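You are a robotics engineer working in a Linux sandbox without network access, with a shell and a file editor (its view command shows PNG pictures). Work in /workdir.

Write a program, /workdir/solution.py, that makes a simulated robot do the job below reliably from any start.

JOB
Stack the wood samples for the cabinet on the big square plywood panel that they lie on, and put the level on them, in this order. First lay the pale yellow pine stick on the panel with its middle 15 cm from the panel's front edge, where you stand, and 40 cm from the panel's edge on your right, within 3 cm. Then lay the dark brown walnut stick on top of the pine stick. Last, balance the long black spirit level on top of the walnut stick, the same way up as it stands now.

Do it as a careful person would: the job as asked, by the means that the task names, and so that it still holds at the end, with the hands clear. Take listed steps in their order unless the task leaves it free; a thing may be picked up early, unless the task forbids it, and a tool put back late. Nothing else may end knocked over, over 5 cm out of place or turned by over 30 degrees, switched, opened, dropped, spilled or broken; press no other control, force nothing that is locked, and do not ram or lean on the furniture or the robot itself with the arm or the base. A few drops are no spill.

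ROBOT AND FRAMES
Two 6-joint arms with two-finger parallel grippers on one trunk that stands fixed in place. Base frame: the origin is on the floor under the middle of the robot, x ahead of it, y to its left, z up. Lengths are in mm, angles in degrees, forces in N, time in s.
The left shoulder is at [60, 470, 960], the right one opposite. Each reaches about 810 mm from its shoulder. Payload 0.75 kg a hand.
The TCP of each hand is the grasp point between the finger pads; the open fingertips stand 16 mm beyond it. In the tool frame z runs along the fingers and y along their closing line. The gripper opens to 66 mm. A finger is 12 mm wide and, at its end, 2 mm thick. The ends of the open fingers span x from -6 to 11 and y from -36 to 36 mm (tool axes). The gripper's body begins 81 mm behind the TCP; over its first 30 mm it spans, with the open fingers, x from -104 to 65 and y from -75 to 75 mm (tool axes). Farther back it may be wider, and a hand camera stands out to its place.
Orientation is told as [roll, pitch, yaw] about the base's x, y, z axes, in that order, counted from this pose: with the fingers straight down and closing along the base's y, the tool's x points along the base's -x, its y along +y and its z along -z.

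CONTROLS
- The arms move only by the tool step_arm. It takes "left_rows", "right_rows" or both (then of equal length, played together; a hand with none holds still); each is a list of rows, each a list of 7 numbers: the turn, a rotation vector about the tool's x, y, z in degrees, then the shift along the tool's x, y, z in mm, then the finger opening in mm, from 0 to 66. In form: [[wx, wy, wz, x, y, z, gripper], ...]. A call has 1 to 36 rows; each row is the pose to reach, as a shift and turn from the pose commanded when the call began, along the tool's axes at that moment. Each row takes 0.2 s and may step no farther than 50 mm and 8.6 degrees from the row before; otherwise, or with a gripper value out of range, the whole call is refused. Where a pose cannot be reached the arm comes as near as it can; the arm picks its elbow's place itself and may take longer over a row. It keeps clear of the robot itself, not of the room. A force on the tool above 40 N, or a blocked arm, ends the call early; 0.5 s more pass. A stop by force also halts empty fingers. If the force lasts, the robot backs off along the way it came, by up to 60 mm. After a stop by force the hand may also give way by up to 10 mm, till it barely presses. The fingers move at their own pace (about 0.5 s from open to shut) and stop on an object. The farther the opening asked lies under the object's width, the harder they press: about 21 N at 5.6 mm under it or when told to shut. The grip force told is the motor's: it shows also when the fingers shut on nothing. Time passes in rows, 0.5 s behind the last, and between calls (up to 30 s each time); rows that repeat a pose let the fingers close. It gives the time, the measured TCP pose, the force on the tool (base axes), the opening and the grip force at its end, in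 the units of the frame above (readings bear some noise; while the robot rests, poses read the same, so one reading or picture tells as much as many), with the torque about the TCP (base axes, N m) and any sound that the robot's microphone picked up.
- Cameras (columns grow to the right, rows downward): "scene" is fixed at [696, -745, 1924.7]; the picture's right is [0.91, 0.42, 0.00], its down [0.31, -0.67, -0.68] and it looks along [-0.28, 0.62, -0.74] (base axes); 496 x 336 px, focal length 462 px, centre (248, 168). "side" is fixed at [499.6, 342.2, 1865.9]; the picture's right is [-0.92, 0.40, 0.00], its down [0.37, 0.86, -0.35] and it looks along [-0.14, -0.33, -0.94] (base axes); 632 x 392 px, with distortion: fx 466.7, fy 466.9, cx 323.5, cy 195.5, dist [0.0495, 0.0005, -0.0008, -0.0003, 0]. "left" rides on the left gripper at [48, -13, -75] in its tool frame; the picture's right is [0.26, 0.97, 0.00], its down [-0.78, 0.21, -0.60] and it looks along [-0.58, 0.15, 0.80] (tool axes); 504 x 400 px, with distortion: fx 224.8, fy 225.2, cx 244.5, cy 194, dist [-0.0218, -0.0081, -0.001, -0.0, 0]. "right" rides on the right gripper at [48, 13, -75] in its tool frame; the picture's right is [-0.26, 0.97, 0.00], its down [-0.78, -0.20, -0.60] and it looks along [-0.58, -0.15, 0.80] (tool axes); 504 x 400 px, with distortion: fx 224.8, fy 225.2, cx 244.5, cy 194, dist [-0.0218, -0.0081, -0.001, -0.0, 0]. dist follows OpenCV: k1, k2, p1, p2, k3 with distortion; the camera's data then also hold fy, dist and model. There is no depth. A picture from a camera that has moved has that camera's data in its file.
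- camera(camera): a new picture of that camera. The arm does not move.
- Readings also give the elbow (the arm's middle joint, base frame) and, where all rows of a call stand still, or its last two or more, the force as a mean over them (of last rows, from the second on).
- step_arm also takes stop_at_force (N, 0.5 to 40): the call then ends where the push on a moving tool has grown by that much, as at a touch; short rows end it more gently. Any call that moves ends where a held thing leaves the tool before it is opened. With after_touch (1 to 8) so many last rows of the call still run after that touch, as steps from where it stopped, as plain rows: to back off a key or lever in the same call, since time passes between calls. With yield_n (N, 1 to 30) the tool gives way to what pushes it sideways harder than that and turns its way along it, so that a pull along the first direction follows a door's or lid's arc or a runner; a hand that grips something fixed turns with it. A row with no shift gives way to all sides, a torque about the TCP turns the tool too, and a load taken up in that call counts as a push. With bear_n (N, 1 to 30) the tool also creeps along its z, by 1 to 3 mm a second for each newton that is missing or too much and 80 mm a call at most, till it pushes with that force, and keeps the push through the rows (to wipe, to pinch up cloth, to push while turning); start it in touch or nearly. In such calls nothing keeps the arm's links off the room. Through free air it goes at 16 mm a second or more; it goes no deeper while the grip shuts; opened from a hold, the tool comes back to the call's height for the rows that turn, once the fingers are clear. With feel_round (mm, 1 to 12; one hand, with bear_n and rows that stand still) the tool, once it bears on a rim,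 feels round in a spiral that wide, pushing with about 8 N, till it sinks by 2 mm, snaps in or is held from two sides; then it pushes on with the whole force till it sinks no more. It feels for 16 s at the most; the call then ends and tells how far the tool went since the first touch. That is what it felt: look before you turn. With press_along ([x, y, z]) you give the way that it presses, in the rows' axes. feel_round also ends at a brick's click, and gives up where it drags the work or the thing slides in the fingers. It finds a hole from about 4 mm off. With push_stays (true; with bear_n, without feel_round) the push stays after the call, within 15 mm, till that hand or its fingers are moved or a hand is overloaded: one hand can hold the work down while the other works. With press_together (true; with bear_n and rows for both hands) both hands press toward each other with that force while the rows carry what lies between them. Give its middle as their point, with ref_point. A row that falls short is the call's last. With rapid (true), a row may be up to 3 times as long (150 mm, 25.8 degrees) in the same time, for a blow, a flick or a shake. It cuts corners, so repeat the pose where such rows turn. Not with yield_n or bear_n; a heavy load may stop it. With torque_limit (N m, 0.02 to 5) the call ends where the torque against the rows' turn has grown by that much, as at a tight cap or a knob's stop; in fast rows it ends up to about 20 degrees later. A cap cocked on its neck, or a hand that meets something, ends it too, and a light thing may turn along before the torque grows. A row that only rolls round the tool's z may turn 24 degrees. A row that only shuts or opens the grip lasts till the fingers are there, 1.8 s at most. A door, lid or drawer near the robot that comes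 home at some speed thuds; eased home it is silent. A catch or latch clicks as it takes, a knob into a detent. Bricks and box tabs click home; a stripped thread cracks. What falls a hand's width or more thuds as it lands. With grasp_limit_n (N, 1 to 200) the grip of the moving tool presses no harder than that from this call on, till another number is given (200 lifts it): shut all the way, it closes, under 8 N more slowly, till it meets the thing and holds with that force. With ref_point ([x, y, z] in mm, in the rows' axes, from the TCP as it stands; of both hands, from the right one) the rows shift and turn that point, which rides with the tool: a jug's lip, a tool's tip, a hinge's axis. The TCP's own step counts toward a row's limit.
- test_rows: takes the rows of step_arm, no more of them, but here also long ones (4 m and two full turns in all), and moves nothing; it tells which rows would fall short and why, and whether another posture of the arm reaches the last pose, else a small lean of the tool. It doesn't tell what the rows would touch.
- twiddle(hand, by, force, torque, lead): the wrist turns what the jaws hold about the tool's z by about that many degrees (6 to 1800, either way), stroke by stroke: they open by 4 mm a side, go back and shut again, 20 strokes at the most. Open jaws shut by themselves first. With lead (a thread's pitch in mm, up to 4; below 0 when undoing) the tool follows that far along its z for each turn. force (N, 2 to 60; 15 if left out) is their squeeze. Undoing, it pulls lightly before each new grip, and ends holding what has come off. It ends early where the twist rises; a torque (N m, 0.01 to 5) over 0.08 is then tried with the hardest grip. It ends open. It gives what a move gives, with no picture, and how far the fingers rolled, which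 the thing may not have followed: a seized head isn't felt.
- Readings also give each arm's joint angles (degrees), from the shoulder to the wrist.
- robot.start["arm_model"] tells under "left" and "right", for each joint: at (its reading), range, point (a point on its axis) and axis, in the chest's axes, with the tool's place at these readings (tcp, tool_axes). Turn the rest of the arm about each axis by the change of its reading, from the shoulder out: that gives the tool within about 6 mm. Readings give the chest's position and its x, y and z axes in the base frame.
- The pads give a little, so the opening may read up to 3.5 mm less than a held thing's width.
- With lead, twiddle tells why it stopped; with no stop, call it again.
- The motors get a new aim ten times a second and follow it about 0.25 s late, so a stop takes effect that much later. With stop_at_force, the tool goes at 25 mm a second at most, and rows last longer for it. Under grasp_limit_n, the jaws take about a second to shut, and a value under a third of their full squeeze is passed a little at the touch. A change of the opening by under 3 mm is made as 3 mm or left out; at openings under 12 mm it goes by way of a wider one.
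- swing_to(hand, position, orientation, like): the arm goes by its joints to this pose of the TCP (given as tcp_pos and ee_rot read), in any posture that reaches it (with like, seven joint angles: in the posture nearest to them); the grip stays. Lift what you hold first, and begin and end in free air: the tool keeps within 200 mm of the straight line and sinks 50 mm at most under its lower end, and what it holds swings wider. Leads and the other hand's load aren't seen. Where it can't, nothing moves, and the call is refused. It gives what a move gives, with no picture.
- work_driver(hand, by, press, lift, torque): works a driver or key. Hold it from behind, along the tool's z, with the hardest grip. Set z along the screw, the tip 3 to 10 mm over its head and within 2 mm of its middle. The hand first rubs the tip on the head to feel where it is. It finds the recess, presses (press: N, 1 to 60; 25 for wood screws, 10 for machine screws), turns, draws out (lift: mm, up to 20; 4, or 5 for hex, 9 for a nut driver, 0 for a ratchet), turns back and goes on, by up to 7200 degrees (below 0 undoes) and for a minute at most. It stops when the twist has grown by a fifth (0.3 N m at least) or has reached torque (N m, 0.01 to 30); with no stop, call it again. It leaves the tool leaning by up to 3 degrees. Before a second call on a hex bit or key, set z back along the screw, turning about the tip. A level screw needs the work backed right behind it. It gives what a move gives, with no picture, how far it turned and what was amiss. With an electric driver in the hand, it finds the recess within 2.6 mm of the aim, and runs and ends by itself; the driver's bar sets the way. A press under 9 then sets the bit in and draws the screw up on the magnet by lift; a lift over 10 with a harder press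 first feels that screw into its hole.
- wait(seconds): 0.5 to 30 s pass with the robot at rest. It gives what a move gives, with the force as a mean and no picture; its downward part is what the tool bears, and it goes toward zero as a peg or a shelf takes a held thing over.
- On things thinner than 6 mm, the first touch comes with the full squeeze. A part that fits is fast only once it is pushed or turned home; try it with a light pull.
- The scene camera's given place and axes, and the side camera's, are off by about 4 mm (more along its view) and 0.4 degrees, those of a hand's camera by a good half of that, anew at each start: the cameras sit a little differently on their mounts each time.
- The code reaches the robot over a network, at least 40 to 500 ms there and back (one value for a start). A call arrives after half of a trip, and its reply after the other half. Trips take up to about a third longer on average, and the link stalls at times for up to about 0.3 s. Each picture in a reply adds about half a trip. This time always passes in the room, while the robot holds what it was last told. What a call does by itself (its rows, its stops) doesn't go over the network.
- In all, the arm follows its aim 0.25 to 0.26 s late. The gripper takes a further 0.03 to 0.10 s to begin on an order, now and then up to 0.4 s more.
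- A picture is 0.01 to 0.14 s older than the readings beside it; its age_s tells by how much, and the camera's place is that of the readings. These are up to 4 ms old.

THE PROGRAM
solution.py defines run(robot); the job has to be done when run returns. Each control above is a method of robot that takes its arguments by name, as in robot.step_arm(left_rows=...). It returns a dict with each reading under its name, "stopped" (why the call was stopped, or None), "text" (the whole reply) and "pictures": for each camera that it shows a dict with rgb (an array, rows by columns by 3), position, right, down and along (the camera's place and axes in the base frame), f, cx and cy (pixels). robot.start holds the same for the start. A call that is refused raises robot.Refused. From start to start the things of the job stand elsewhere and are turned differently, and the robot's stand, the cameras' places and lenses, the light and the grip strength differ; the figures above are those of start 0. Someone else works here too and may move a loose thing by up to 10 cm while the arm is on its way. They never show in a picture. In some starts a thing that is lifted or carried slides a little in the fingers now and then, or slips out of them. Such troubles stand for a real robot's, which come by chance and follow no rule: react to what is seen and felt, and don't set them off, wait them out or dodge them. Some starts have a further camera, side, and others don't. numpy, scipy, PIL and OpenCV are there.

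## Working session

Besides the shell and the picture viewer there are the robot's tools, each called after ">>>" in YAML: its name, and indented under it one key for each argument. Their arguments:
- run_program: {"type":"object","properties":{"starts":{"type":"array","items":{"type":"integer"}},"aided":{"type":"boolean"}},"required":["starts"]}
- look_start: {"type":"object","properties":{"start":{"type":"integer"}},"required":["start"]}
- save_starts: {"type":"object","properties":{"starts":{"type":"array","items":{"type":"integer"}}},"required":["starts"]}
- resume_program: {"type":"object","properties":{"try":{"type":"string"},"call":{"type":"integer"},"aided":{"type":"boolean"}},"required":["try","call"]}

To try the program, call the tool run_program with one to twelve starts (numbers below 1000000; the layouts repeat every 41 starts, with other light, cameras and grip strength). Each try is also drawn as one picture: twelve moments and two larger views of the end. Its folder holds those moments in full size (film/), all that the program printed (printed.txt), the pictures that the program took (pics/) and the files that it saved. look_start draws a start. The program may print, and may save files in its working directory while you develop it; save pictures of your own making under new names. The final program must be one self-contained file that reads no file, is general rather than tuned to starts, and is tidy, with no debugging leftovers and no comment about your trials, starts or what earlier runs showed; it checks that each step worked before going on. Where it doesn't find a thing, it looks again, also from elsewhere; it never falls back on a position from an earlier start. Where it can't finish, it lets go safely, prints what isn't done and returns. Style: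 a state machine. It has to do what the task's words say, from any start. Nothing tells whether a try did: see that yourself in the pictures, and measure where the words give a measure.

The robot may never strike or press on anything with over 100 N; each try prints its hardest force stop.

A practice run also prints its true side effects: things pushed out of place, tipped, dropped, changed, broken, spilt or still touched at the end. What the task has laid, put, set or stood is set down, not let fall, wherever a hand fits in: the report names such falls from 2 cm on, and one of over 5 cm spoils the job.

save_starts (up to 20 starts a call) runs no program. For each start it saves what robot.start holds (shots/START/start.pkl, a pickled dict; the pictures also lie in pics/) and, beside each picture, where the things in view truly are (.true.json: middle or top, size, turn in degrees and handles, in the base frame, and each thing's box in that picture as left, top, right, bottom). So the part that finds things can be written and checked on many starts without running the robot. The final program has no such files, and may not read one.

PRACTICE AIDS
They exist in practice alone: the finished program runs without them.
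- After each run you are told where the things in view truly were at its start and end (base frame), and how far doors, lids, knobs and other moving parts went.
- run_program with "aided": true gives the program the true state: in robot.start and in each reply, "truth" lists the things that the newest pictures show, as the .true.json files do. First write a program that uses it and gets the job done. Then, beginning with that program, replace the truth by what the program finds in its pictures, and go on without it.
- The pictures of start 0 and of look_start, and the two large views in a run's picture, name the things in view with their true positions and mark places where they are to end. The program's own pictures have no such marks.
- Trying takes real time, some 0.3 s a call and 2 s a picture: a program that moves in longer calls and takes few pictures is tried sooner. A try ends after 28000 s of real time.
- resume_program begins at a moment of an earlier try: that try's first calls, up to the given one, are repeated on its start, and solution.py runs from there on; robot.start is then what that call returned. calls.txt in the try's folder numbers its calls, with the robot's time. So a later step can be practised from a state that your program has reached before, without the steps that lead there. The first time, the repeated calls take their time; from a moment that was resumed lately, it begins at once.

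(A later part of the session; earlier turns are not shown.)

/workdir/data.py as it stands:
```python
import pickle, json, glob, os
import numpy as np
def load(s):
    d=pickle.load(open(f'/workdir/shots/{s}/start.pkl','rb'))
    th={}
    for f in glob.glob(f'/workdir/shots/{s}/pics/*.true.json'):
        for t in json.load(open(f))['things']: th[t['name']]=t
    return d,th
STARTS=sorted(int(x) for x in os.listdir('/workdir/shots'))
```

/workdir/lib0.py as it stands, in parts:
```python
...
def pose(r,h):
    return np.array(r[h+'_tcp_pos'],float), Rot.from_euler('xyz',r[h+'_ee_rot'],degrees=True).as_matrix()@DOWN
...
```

>>> run_program:
  starts: [0]
  aided: true

```text
start 0: the program ran to its end; ended at 34 s after 28 calls; force stops 0; side effects: none; picture: runs/003_start0/film.png
truly, at the start (base frame, mm): pine offcut middle [397.0, 200.0, 955.0], turned -90.0 degrees; square plywood panel middle [1014.0, 439.0, 926.0], turned -89.0 degrees; walnut offcut middle [367.0, -26.0, 947.0], turned -175.0 degrees; spirit level middle [594.0, 38.0, 955.0], turned -82.0 degrees; tape measure middle [450.0, 430.0, 965.0], turned -90.0 degrees
truly, at the end (base frame, mm): pine offcut middle [397.0, 200.0, 955.0], turned -90.0 degrees; square plywood panel middle [1014.0, 439.0, 926.0], turned -89.0 degrees; walnut offcut middle [367.0, -26.0, 947.0], turned -175.0 degrees; spirit level middle [594.0, 38.0, 955.0], turned -82.0 degrees; tape measure middle [450.0, 430.0, 965.0], turned -90.0 degrees
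8, -9.3, 7.7] T [0.19, 0.41, -0.05] w 66.1 0.1 q [38.6, 16.4, 0.0, 65.8, 0.0, 98.6, 38.7] None []
[0, 0, 2] (1.8s) t 16.6 [400.2, 196.9, 1072.3] [0.5, 0.5, 0.1] F [5.8, -4.4, 1.6] T [-0.02, 0.13, 0.0] w 66.1 0.0 q [38.7, 16.3, 0.0, 65.8, 0.0, 98.6, 38.8] None []
[0, 0, 2] (1.2s) t 17.7 [399.6, 197.3, 1073.2] [0.5, 0.6, 0.1] F [-5.2, 4.5, -8.1] T [-0.34, -0.3, 0.01] w 66.1 0.1 q [38.7, 16.3, 0.0, 65.7, 0.0, 98.9, 38.8] None []
[0, 0, 2] (1.2s) t 18.8 [400.1, 197.2, 1075.7] [0.4, 0.5, 0.1] F [-6.6, 6.4, -8.7] T [-0.36, -0.28, -0.02] w 66.1 0.1 q [38.7, 16.3, 0.0, 65.2, 0.0, 99.1, 38.8] None []
[0, 0, -2] (1.1s) t 19.9 [400.2, 197.2, 1076.2] [0.4, 0.4, 0.1] F [4.4, -3.4, 2.7] T [0.21, 0.42, 0.03] w 66.1 0.1 q [38.7, 16.3, 0.0, 65.1, 0.0, 99.2, 38.8] None []
[0, 0, -2] (1.2s) t 21.0 [400.6, 196.9, 1076.1] [0.3, 0.3, 0.1] F [9.4, -7.4, 7.3] T [0.23, 0.37, -0.02] w 66.1 0.0 q [38.7, 16.3, 0.0, 65.2, 0.0, 99.0, 38.8] None []
[0, 0, -2] (1.6s) t 22.0 [400.9, 196.4, 1074.7] [0.2, 0.2, 0.1] F [10.8, -7.8, 7.3] T [0.23, 0.39, -0.04] w 66.1 0.1 q [38.7, 16.3, 0.0, 65.4, 0.0, 98.6, 38.8] None []
[0, 2, 0] (1.2s) t 23.1 [401.1, 197.4, 1072.8] [0.4, 0.4, 0.1] F [10.9, -10.6, 7.9] T [0.27, 0.39, 0.0] w 66.1 0.1 q [38.7, 16.3, 0.0, 65.8, 0.0, 98.5, 38.7] None []
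[0, 2, 0] (1.2s) t 24.2 [401.3, 198.9, 1071.7] [0.5, 0.5, 0.1] F [12.3, -10.5, 7.4] T [0.11, 0.24, 0.01] w 66.1 0.1 q [38.5, 16.3, 0.0, 66.1, 0.0, 98.4, 38.5] None []
[0, 2, 0] (1.2s) t 25.3 [401.5, 200.5, 1068.9] [0.7, 0.9, 0.1] F [14.5, -12.8, 9.0] T [0.2, 0.38, 0.04] w 66.1 0.1 q [38.3, 16.3, 0.0, 66.6, 0.0, 98.3, 38.3] None []
hover (2.4s) t 27.2 [397.6, 200.9, 1029.7] [0.0, -24.8, -0.2] F [12.4, -11.2, 4.1] T [0.18, 0.27, 0.14] w 66.1 0.0 q [46.7, 2.7, 0.0, 96.2, -19.6, 64.9, 52.3] None []
hover (1.8s) t 28.4 [397.1, 200.1, 1028.9] [-0.1, -25.3, -0.1] F [11.5, -12.1, 3.1] T [0.22, 0.36, 0.19] w 66.1 0.1 q [46.9, 2.5, 0.0, 96.6, -20.1, 64.4, 52.9] None []
far (2.8s) t 31.2 [493.7, 104.5, 1094.0] [0.3, -31.3, -39.9] F [-15.6, 12.4, -10.7] T [-0.1, -0.32, 0.03] w 66.1 0.1 q [40.3, 22.0, 0.0, 58.6, -0.5, 68.1, 0.5] None []
far (1.4s) t 32.3 [501.4, 99.0, 1080.5] [-0.1, -30.1, -40.1] F [-16.8, 13.4, -10.5] T [-0.15, -0.31, 0.03] w 66.1 0.0 q [40.0, 24.9, 0.0, 56.3, 0.1, 68.8, -0.2] None []
left hand would fall short: row 2 (row 2: the arm is stretched; short by 56.0 mm and 0.0 degrees; no clear posture reaches the last pose from here; it does with the tool turned by [-19.0, -23.0, 0.0] degrees about the base axes)
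```

```bash
cd /workdir; ls -R runs/003_start0 | head -60; cut -c1-330 runs/003_start0/printed.txt | head -42
```

```text
runs/003_start0:
calls.txt
film
film.png
log.pkl
pics
printed.txt
solution.py

runs/003_start0/film:
00_0s.png
01_4s.png
02_4s.png
03_10s.png
04_16s.png
05_16s.png
06_21s.png
07_21s.png
08_27s.png
09_32s.png
10_32s.png
11_34s.png

runs/003_start0/pics:
000_left.json
000_left.png
000_right.json
000_right.png
000_scene.json
000_scene.png
000_side.json
000_side.png
002_scene.json
002_scene.png
006_left.json
006_left.png
028_left.json
028_left.png
032_left.json
032_left.png
[{'name': 'pine offcut', 'centre': [397.0, 200.0, 955.0], 'size': [39.0, 170.0, 46.0], 'yaw': -90.0, 'tilt': 0, 'foot_top_z': [932.0, 978.0]}, {'name': 'square plywood panel', 'centre': [1014.0, 439.0, 926.0], 'size': [1525.0, 1525.0, 12.0], 'yaw': -89.0, 'tilt': 0, 'foot_top_z': [920.0, 932.0]}, {'name': 'walnut offcut', 'centr
park (4.4s) t 3.8 [253.0, -402.2, 1150.1] [0.6, 0.2, 0.1] F [8.7, 3.5, 7.8] T [0.07, -0.42, -0.05] w 66.1 0.1 q [18.8, -26.4, 0.0, 98.0, 0.7, 108.5, 18.9] None []
time_s: 3.8
left_tcp_pos: [305.7, 180.1, 1130.1]
left_ee_rot: [0.5, 0.3, 0.0]
left_ft_force: [-2.2, 3.2, -3.0]
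left_torque: [-0.15, -0.03, -0.06]
left_width: 66.1
left_grasp_force: 0.2
left_joint angles: [49.7, 6.3, 0.0, 68.5, 0.0, 105.7, 49.7]
left_elbow: [119.9, 400.0, 1252.0]
right_tcp_pos: [253.0, -402.2, 1150.1]
right_ee_rot: [0.6, 0.2, 0.1]
right_ft_force: [8.7, 3.5, 7.8]
right_torque: [0.07, -0.42, -0.05]
right_width: 66.1
right_grasp_force: 0.1
right_joint angles: [18.8, -26.4, 0.0, 98.0, 0.7, 108.5, 18.9]
right_elbow: [-16.1, -495.9, 1254.9]
right joints allow a turn about the tool's z of: [150.0, -190.0]
chest position: [-0.0, -0.0, 960.1]
chest axes: [[1.0, 0.0, 0.0], [0.0, 1.0, 0.0], [0.0, 0.0, 1.0]]
dict_keys(['stopped', 'text', 'time_s', 'left_tcp_pos', 'left_ee_rot', 'left_ft_force', 'left_torque', 'left_width', 'left_grasp_force', 'left_joint angles', 'left_elbow', 'right_tcp_pos', 'right_ee_rot', 'right_ft_force', 'right_torque', 'right_width', 'right_grasp_force', 'right_joint angles', 'right_elbow', "right joints allo
taken dict_keys(['stopped', 'text', 'taken', 'truth', 'pictures'])
hover (2.9s) t 6.2 [393.3, 202.2, 1083.1] [-0.1, 0.3, 0.1] F [-13.8, 10.4, -7.4] T [0.31, 0.35, 0.06] w 66.1 0.1 q [38.6, 14.4, 0.0, 66.6, 0.3, 99.2, 38.8] None []
hover (1.5s) t 7.3 [398.0, 200.7, 1080.4] [0.0, 0.1, 0.1] F [-13.5, 11.1, -8.1] T [0.19, 0.4, 0.01] w 66.1 0.0 q [38.5, 15.1, 0.0, 66.1, 0.1, 98.9, 38.6] None []
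hover (1.5s) t 8.4 [397.8, 200.2, 1080.5] [0.0, 0.0, 0.1] F [-10.3, 9.4, -5.0] T [0.17, 0.4, -0.04] w 66.1 0.0 q [38.6, 15.2, 0.0, 66.0, 0.0, 98.9, 38.6] None []
[2, 0, 0] (1.5s) t 10.1 [399.2, 198.7, 1080.3] [-0.1, -0.1, 0.1] F [-14.0, 11.9, -9.0] T [-0.06, 0.07, 0.0] w 66.1 0.2 q [38.6, 15.5, 0.0, 65.6, 0.0, 98.8, 38.7] None []
[2, 0, 0] (1.7s) t 11.2 [401.7, 197.0, 1079.6] [-0.2, -0.3, 0.1] F [-14.6, 11.0, -10.3] T [-0.27, -0.18, -0.02] w 66.1 0.1 q [38.6, 16.0, 0.0, 64.9, 0.0, 98.8, 38.6] None []
[2, 0, 0] (1.2s) t 12.3 [403.3, 196.8, 1079.4] [-0.2, -0.3, 0.1] F [-15.3, 11.9, -11.1] T [-0.34, -0.29, -0.01] w 66.1 0.0 q [38.5, 16.3, 0.0, 64.5, 0.0, 98.9, 38.5] None []
[-2, 0, 0] (1.2s) t 13.3 [403.7, 196.8, 1079.7] [-0.2, -0.3, 0.1] F [4.7, -3.6, 5.6] T [0.05, 0.13, -0.01] w 66.1 0.1 q [38.4, 16.4, 0.0, 64.3, 0.0, 98.9, 38.5] None []
[-2, 0, 0] (1.3s) t 14.4 [402.3, 197.9, 1075.7] [0.2, 0.2, 0.1] F [8.2, -5.7, 7.3] T [0.21, 0.37, -0.05] w 66.1 0.1 q [38.5, 16.4, 0.0, 65.1, 0.0, 98.8, 38.5] None []
[-2, 0, 0] (1.3s) t 15.5 [400.7, 197.4, 1072.5] [0.4, 0.5, 0.1] F [12.8, -9.3, 7.7] T [0.19, 0.41, -0.05] w 66.1 0.1 q [38.6, 16.4, 0.0, 65.8, 0.0, 98.6, 38.7] None []
[0, 0, 2] (1.8s) t 16.6 [400.2, 196.9, 1072.3] [0.5, 0.5, 0.1] F [5.8, -4.4, 1.6] T [-0.02, 0.13, 0.0] w 66.1 0.0 q [38.7, 16.3, 0.0, 65.8, 0.0, 98.6, 38.8] None []
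[0, 0, 2] (1.2s) t 17.7 [399.6, 197.3, 1073.2] [0.5, 0.6, 0.1] F [-5.2, 4.5, -8.1] T [-0.34, -0.3, 0.01] w 66.1 0.1 q [38.7, 16.3, 0.0, 65.7, 0.0, 98.9, 38.8] None []
[0, 0, 2] (1.2s) t 18.8 [400.1, 197.2, 1075.7] [0.4, 0.5, 0.1] F [-6.6, 6.4, -8.7] T [-0.36, -0.28, -0.02] w 66.1 0.1 q [38.7, 16.3, 0.0, 65.2, 0.0, 99.1, 38.8] None []
[0, 0, -2] (1.1s) t 19.9 [400.2, 197.2, 1076.2] [0.4, 0.4, 0.1] F [4.4, -3.4, 2.7] T [0.21, 0.42, 0.03] w 66.1 0.1 q [38.7, 16.3, 0.0, 65.1, 0.0, 99.2, 38.8] None []
[0, 0, -2] (1.2s) t 21.0 [400.6, 196.9, 1076.1] [0.3, 0.3, 0.1] F [9.4, -7.4, 7.3] T [0.23, 0.37, -0.02] w 66.1 0.0 q [38.7, 16.3, 0.0, 65.2, 0.0, 99.0, 38.8] None []
[0, 0, -2] (1.6s) t 22.0 [400.9, 196.4, 1074.7] [0.2, 0.2, 0.1] F [10.8, -7.8, 7.3] T [0.23, 0.39, -0.04] w 66.1 0.1 q [38.7, 16.3, 0.0, 65.4, 0.0, 98.6, 38.8] None []
[0, 2, 0] (1.2s) t 23.1 [401.1, 197.4, 1072.8] [0.4, 0.4, 0.1] F [10.9, -10.6, 7.9] T [0.27, 0.39, 0.0] w 66.1 0.1 q [38.7, 16.3, 0.0, 65.8, 0.0, 98.5, 38.7] None []
[0, 2, 0] (1.2s) t 24.2 [401.3, 198.9, 1071.7] [0.5, 0.5, 0.1] F [12.3, -10.5, 7.4] T [0.11, 0.24, 0.01] w 66.1 0.1 q [38.5, 16.3, 0.0, 66.1, 0.0, 98.4, 38.5] None []
[0, 2, 0] (1.2s) t 25.3 [401.5, 200.5, 1068.9] [0.7, 0.9, 0.1] F [14.5, -12.8, 9.0] T [0.2, 0.38, 0.04] w 66.1 0.1 q [38.3, 16.3, 0.0, 66.6, 0.0, 98.3, 38.3] None []
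```

```bash
cd /workdir; cat > colstat.py <<'E'
from data import *
import cv2
import matplotlib; matplotlib.use('Agg'); import matplotlib.pyplot as plt
def proj(p,P):
    R=np.array([p['right'],p['down'],p['along']]); c=(P-p['position'])@R.T
    x=c[:,0]/c[:,2]; y=c[:,1]/c[:,2]; r2=x*x+y*y
    k=p.get('dist',np.zeros(5)); s=1+k[0]*r2+k[1]*r2*r2
    return np.c_[p['f']*x*s+p['cx'],p.get('fy',p['f'])*y*s+p['cy']]
def corners(t):
    a=np.radians(t['yaw']); R=np.array([[np.cos(a),-np.sin(a),0],[np.sin(a),np.cos(a),0],[0,0,1]])
    return np.array([t['centre']+R@(np.array([i,j,k])*t['size']/2) for i in(-1,1) for j in(-1,1) for k in (-1,1)])
fig,ax=plt.subplots(1,3,figsize=(20,8))
for s in STARTS:
    d,th=load(s)
    for c in('scene','side'):
        p=d['pictures'][c]; im=cv2.GaussianBlur(p['rgb'].astype(np.float32),(0,0),0.7)+2
        pc=np.array(th['square plywood panel']['centre'])
        g=np.array([[pc[0]-762+x,pc[1]-762+y,932] for x in range(30,400,10) for y in range(30,900,10)],float)
        uv=proj(p,g).round().astype(int); ok=(uv[:,0]>=0)&(uv[:,0]<im.shape[1])&(uv[:,1]>=0)&(uv[:,1]<im.shape[0])
        px=im[uv[ok,1],uv[ok,0]]; w=np.median(px,0)
        def put(px,col):
            px=px[np.random.choice(len(px),min(len(px),60),replace=False)]
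            l=np.log(px/w); ax[0].plot(l[:,0]-l[:,1],l[:,2]-l[:,1],'.',ms=1.5,c=col); ax[1].plot(l[:,1],l[:,2]-l[:,1],'.',ms=1.5,c=col); ax[2].plot(l[:,1],l[:,0]-l[:,1],'.',ms=1.5,c=col)
        put(px,'g')
        if s<6: print(s,c,w.round())
        g=np.array([[pc[0]-762+x,pc[1]-762+y,960] for x in range(560,640,10) for y in range(30,900,10)],float)
        uv=proj(p,g).round().astype(int); ok=(uv[:,0]>=0)&(uv[:,0]<im.shape[1])&(uv[:,1]>=0)&(uv[:,1]<im.shape[0])
        if ok.sum()>60: put(im[uv[ok,1],uv[ok,0]],'c')
        for n,col in (('pine offcut','orange'),('walnut offcut','r'),('spirit level','k')):
            m=np.zeros(im.shape[:2],np.uint8); cv2.fillConvexPoly(m,cv2.convexHull(proj(p,corners(th[n])).round().astype(np.int32)),1)
            m=cv2.erode(m,np.ones((9,9),np.uint8))
            if m.sum()>20: put(im[m>0],col)
for a,t in zip(ax,('rg-bg','g-bg','g-rg')): a.set_title(t); a.grid()
plt.tight_layout(); plt.savefig('v/a.png',dpi=80)
E
python3 colstat.py
```

```text
Traceback (most recent call last):
  File "/workdir/colstat.py", line 3, in <module>
    import matplotlib; matplotlib.use('Agg'); import matplotlib.pyplot as plt
    ^^^^^^^^^^^^^^^^^
ModuleNotFoundError: No module named 'matplotlib'
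```

```bash
cd /workdir; cat > plot.py <<'E'
import cv2, numpy as np
COL={'g':(0,160,0),'c':(200,200,0),'orange':(0,160,255),'r':(0,0,220),'k':(0,0,0),'b':(255,0,0),'m':(255,0,255)}
class Ax:
    def __init__(s,xr,yr,title='',w=560,h=480,step=(0.5,0.5)):
        s.im=np.full((h,w,3),255,np.uint8); s.xr,s.yr,s.w,s.h=xr,yr,w,h
        for x in np.arange(np.ceil(xr[0]/step[0])*step[0],xr[1],step[0]):
            u=s.P(x,0)[0]; cv2.line(s.im,(u,0),(u,h),(220,220,220)); cv2.putText(s.im,'%g'%round(x,3),(u,h-4),0,0.35,(0,0,0))
        for y in np.arange(np.ceil(yr[0]/step[1])*step[1],yr[1],step[1]):
            v=s.P(0,y)[1]; cv2.line(s.im,(0,v),(w,v),(220,220,220)); cv2.putText(s.im,'%g'%round(y,3),(2,v),0,0.35,(0,0,0))
        cv2.putText(s.im,title,(40,15),0,0.5,(0,0,0))
    def P(s,x,y): return int((x-s.xr[0])/(s.xr[1]-s.xr[0])*s.w),int((s.yr[1]-y)/(s.yr[1]-s.yr[0])*s.h)
    def plot(s,x,y,*a,c='k',r=1,line=False,**k):
        for i,j in zip(x,y): cv2.circle(s.im,s.P(i,j),r,COL[c],-1) if r>1 else cv2.circle(s.im,s.P(i,j),0,COL[c],-1)
        if line: cv2.polylines(s.im,[np.array([s.P(i,j) for i,j in zip(x,y)])],False,COL[c])
E
sed -i 's/^import matplotlib.*/from plot import */; s/^fig,ax=.*/ax=[Ax((-0.5,1),(-1.5,0.7),"rg-bg",step=(.2,.2)),Ax((-3,0.7),(-1.5,0.7),"g-bg",step=(.5,.2)),Ax((-3,0.7),(-0.5,1),"g-rg",step=(.5,.2))]/; /^for a,t in zip/d; s/^plt.tight.*/cv2.imwrite("v\/a.png",np.hstack([a.im for a in ax]))/' colstat.py; python3 colstat.py; pip list 2>/dev/null | head -40
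```

```text
0 scene [143. 140. 127.]
0 side [131. 123. 110.]
1 scene [132. 132. 123.]
1 side [130. 133. 131.]
2 scene [162. 145. 129.]
2 side [182. 173. 153.]
3 scene [145. 133. 114.]
3 side [163. 148. 127.]
4 scene [139. 128. 114.]
4 side [159. 150. 134.]
5 scene [168. 156. 145.]
5 side [169. 160. 152.]
```

View /workdir/v/a.png

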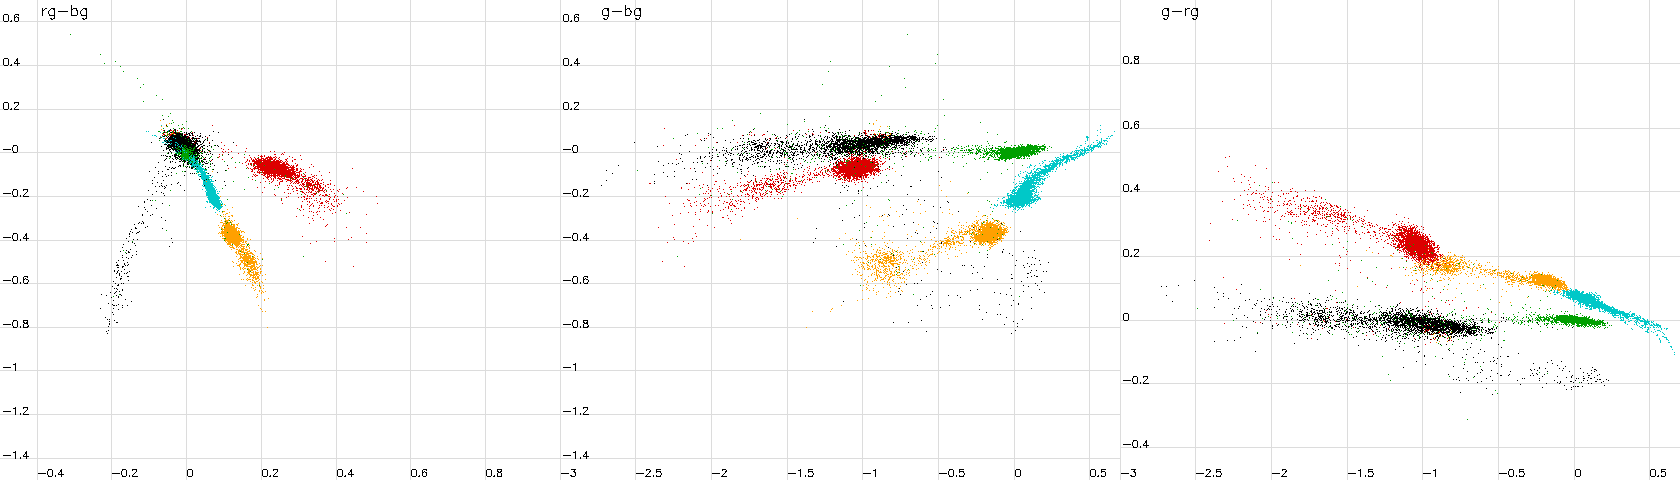

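```bash
cd /workdir; python3 - <<'E'
from data import *
import cv2
ims=[]
for c in ('left','right'):
    a=np.median([load(s)[0]['pictures'][c]['rgb'] for s in [9]],0)
    a=cv2.resize(a[...,::-1],None,fx=2,fy=2,interpolation=cv2.INTER_CUBIC).clip(0,255)
    a=(255*(a/255.)**0.5).astype(np.uint8)
    for x in range(0,504,50): cv2.putText(a,str(x),(2*x,12),0,0.4,(0,0,255)); 
    for y in range(0,400,50): cv2.putText(a,str(y),(0,2*y),0,0.4,(0,0,255))
    for x in range(0,504,50):
        for y in range(0,400,50): cv2.circle(a,(2*x,2*y),1,(0,0,255),-1)
    ims.append(a)
cv2.imwrite('v/a.png',np.hstack(ims))
E
```

```text
(no output)
```

View /workdir/v/a.png

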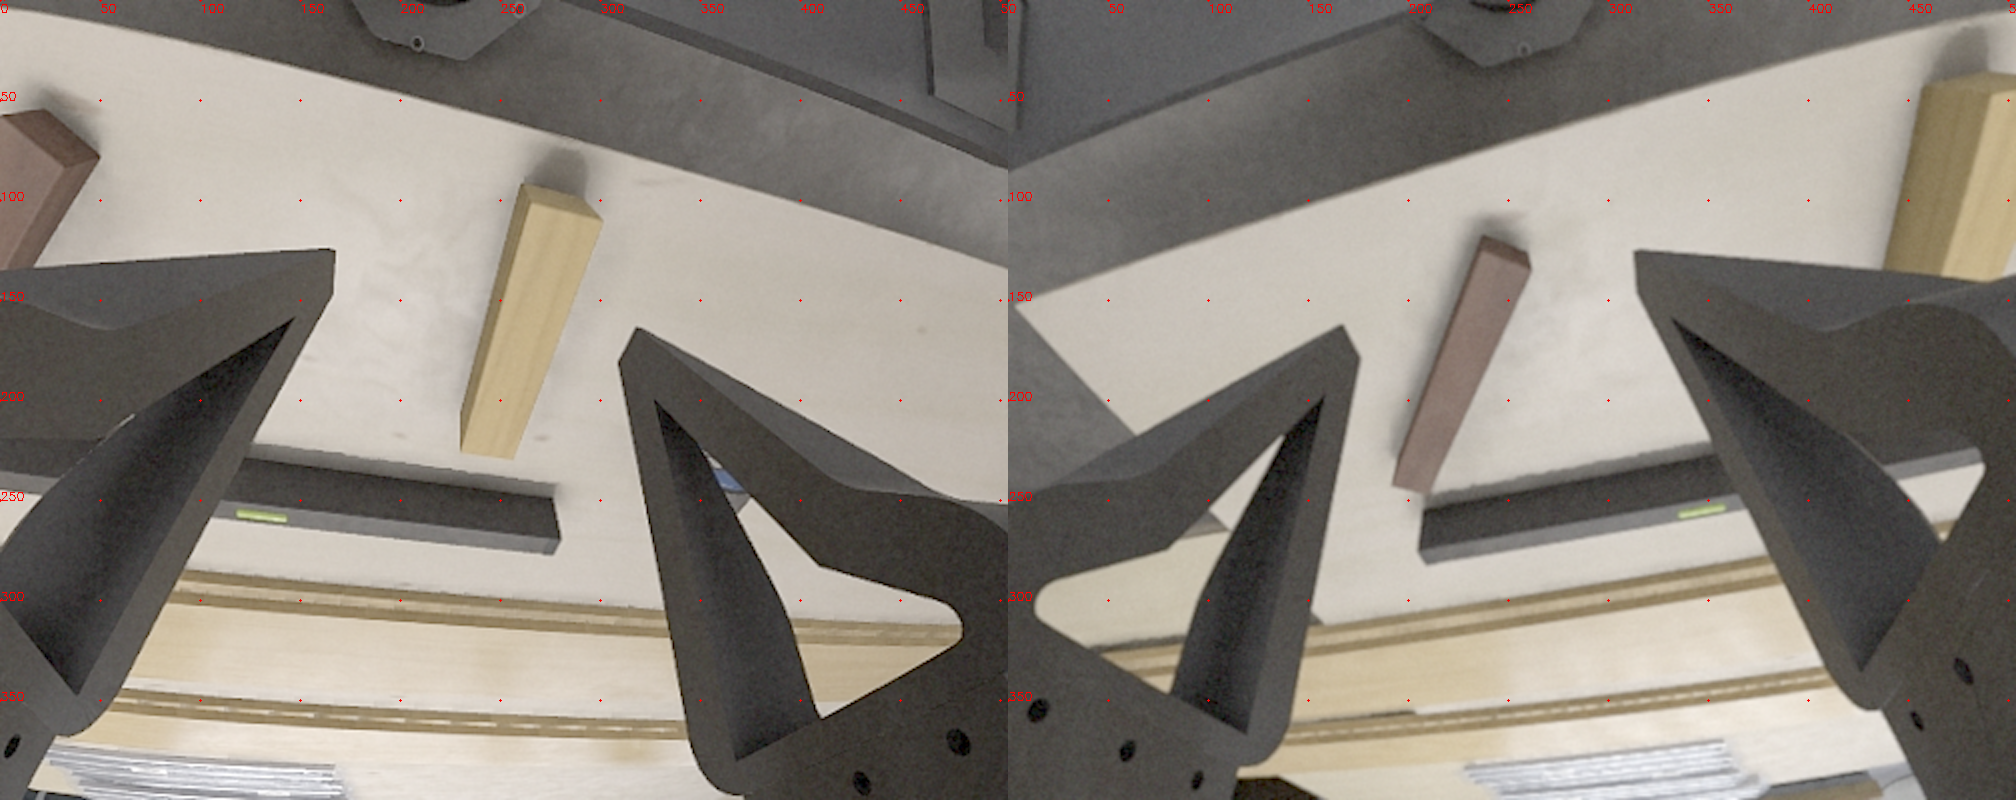

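```bash
cd /workdir; python3 - <<'E'
from data import *
from scipy.optimize import least_squares
from lib0 import pose
d,th=load(9)
cams={}
for h in ('left','right'):
    p=d['pictures'][h]; t,R=pose(d,h)
    A=np.array([p['right'],p['down'],p['along']])@R; o=R.T@(p['position']-t); cams[h]=(A,o,p); print(h,o,A.round(3))
def pr(h,P):
    A,o,p=cams[h]; c=A@(P-o); x,y=c[:2]/c[2]; r2=x*x+y*y; s=1+p['dist'][0]*r2+p['dist'][1]*r2*r2
    return np.array([p['f']*x*s+p['cx'],p['fy']*y*s+p['cy']])
for name,obs in dict(tipA=[(165,124),(319,163),(167,162),(313,125)],tipB=[(167,146),(309,181),(176,179),(314,146)],apex=[(148,158),(327,200),(158,196),(332,158)],base=[(39,347),(368,380),(119,366),(427,334)],bend=[(57,165),(425,243),(62,240),(407,165)],knee=[(55,352),(347,380),(139,368),(422,340)]).items():
    f=lambda P:np.r_[pr('left',P*[1,-1,1])-obs[0],pr('left',P)-obs[1],pr('right',P*[1,-1,1])-obs[2],pr('right',P)-obs[3]]
    r=least_squares(f,[0,35,0.]); print(name,r.x.round(1),r.fun.round(1))
E
```

```text
left [ 48.19832521 -13.30390874 -76.09216424] [[ 0.256  0.967 -0.001]
 [-0.775  0.205 -0.598]
 [-0.578  0.154  0.802]]
right [ 47.69466689  13.01122793 -75.39168852] [[-0.256  0.967 -0.   ]
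 [-0.775 -0.205 -0.597]
 [-0.577 -0.152  0.802]]
tipA [ 7.  35.5 19.7] [ 5.7  1.1  1.2 -0.8  1.1  0.   6.  -0.4]
tipB [-1.9 34.  17.2] [ 4.2  0.7  1.8 -1.6  1.6  0.4  4.5  0.4]
apex [ 0.9 36.5 -0.2] [ 4.9  0.4  1.6 -2.4  1.6  1.8  5.1  0.1]
base [-20.5  42.8 -55.5] [12.7 -7.2 -0.3 -9.1  0.7  7.5 13.5  8.1]
bend [ 20.   39.3 -39.9] [14.2  1.4 -0.5 -3.5 -0.3  0.3 14.8  0.9]
knee [-33.8  45.2 -52.4] [ 7.  -7.   0.6 -7.3  1.3  7.   7.5  7. ]
```

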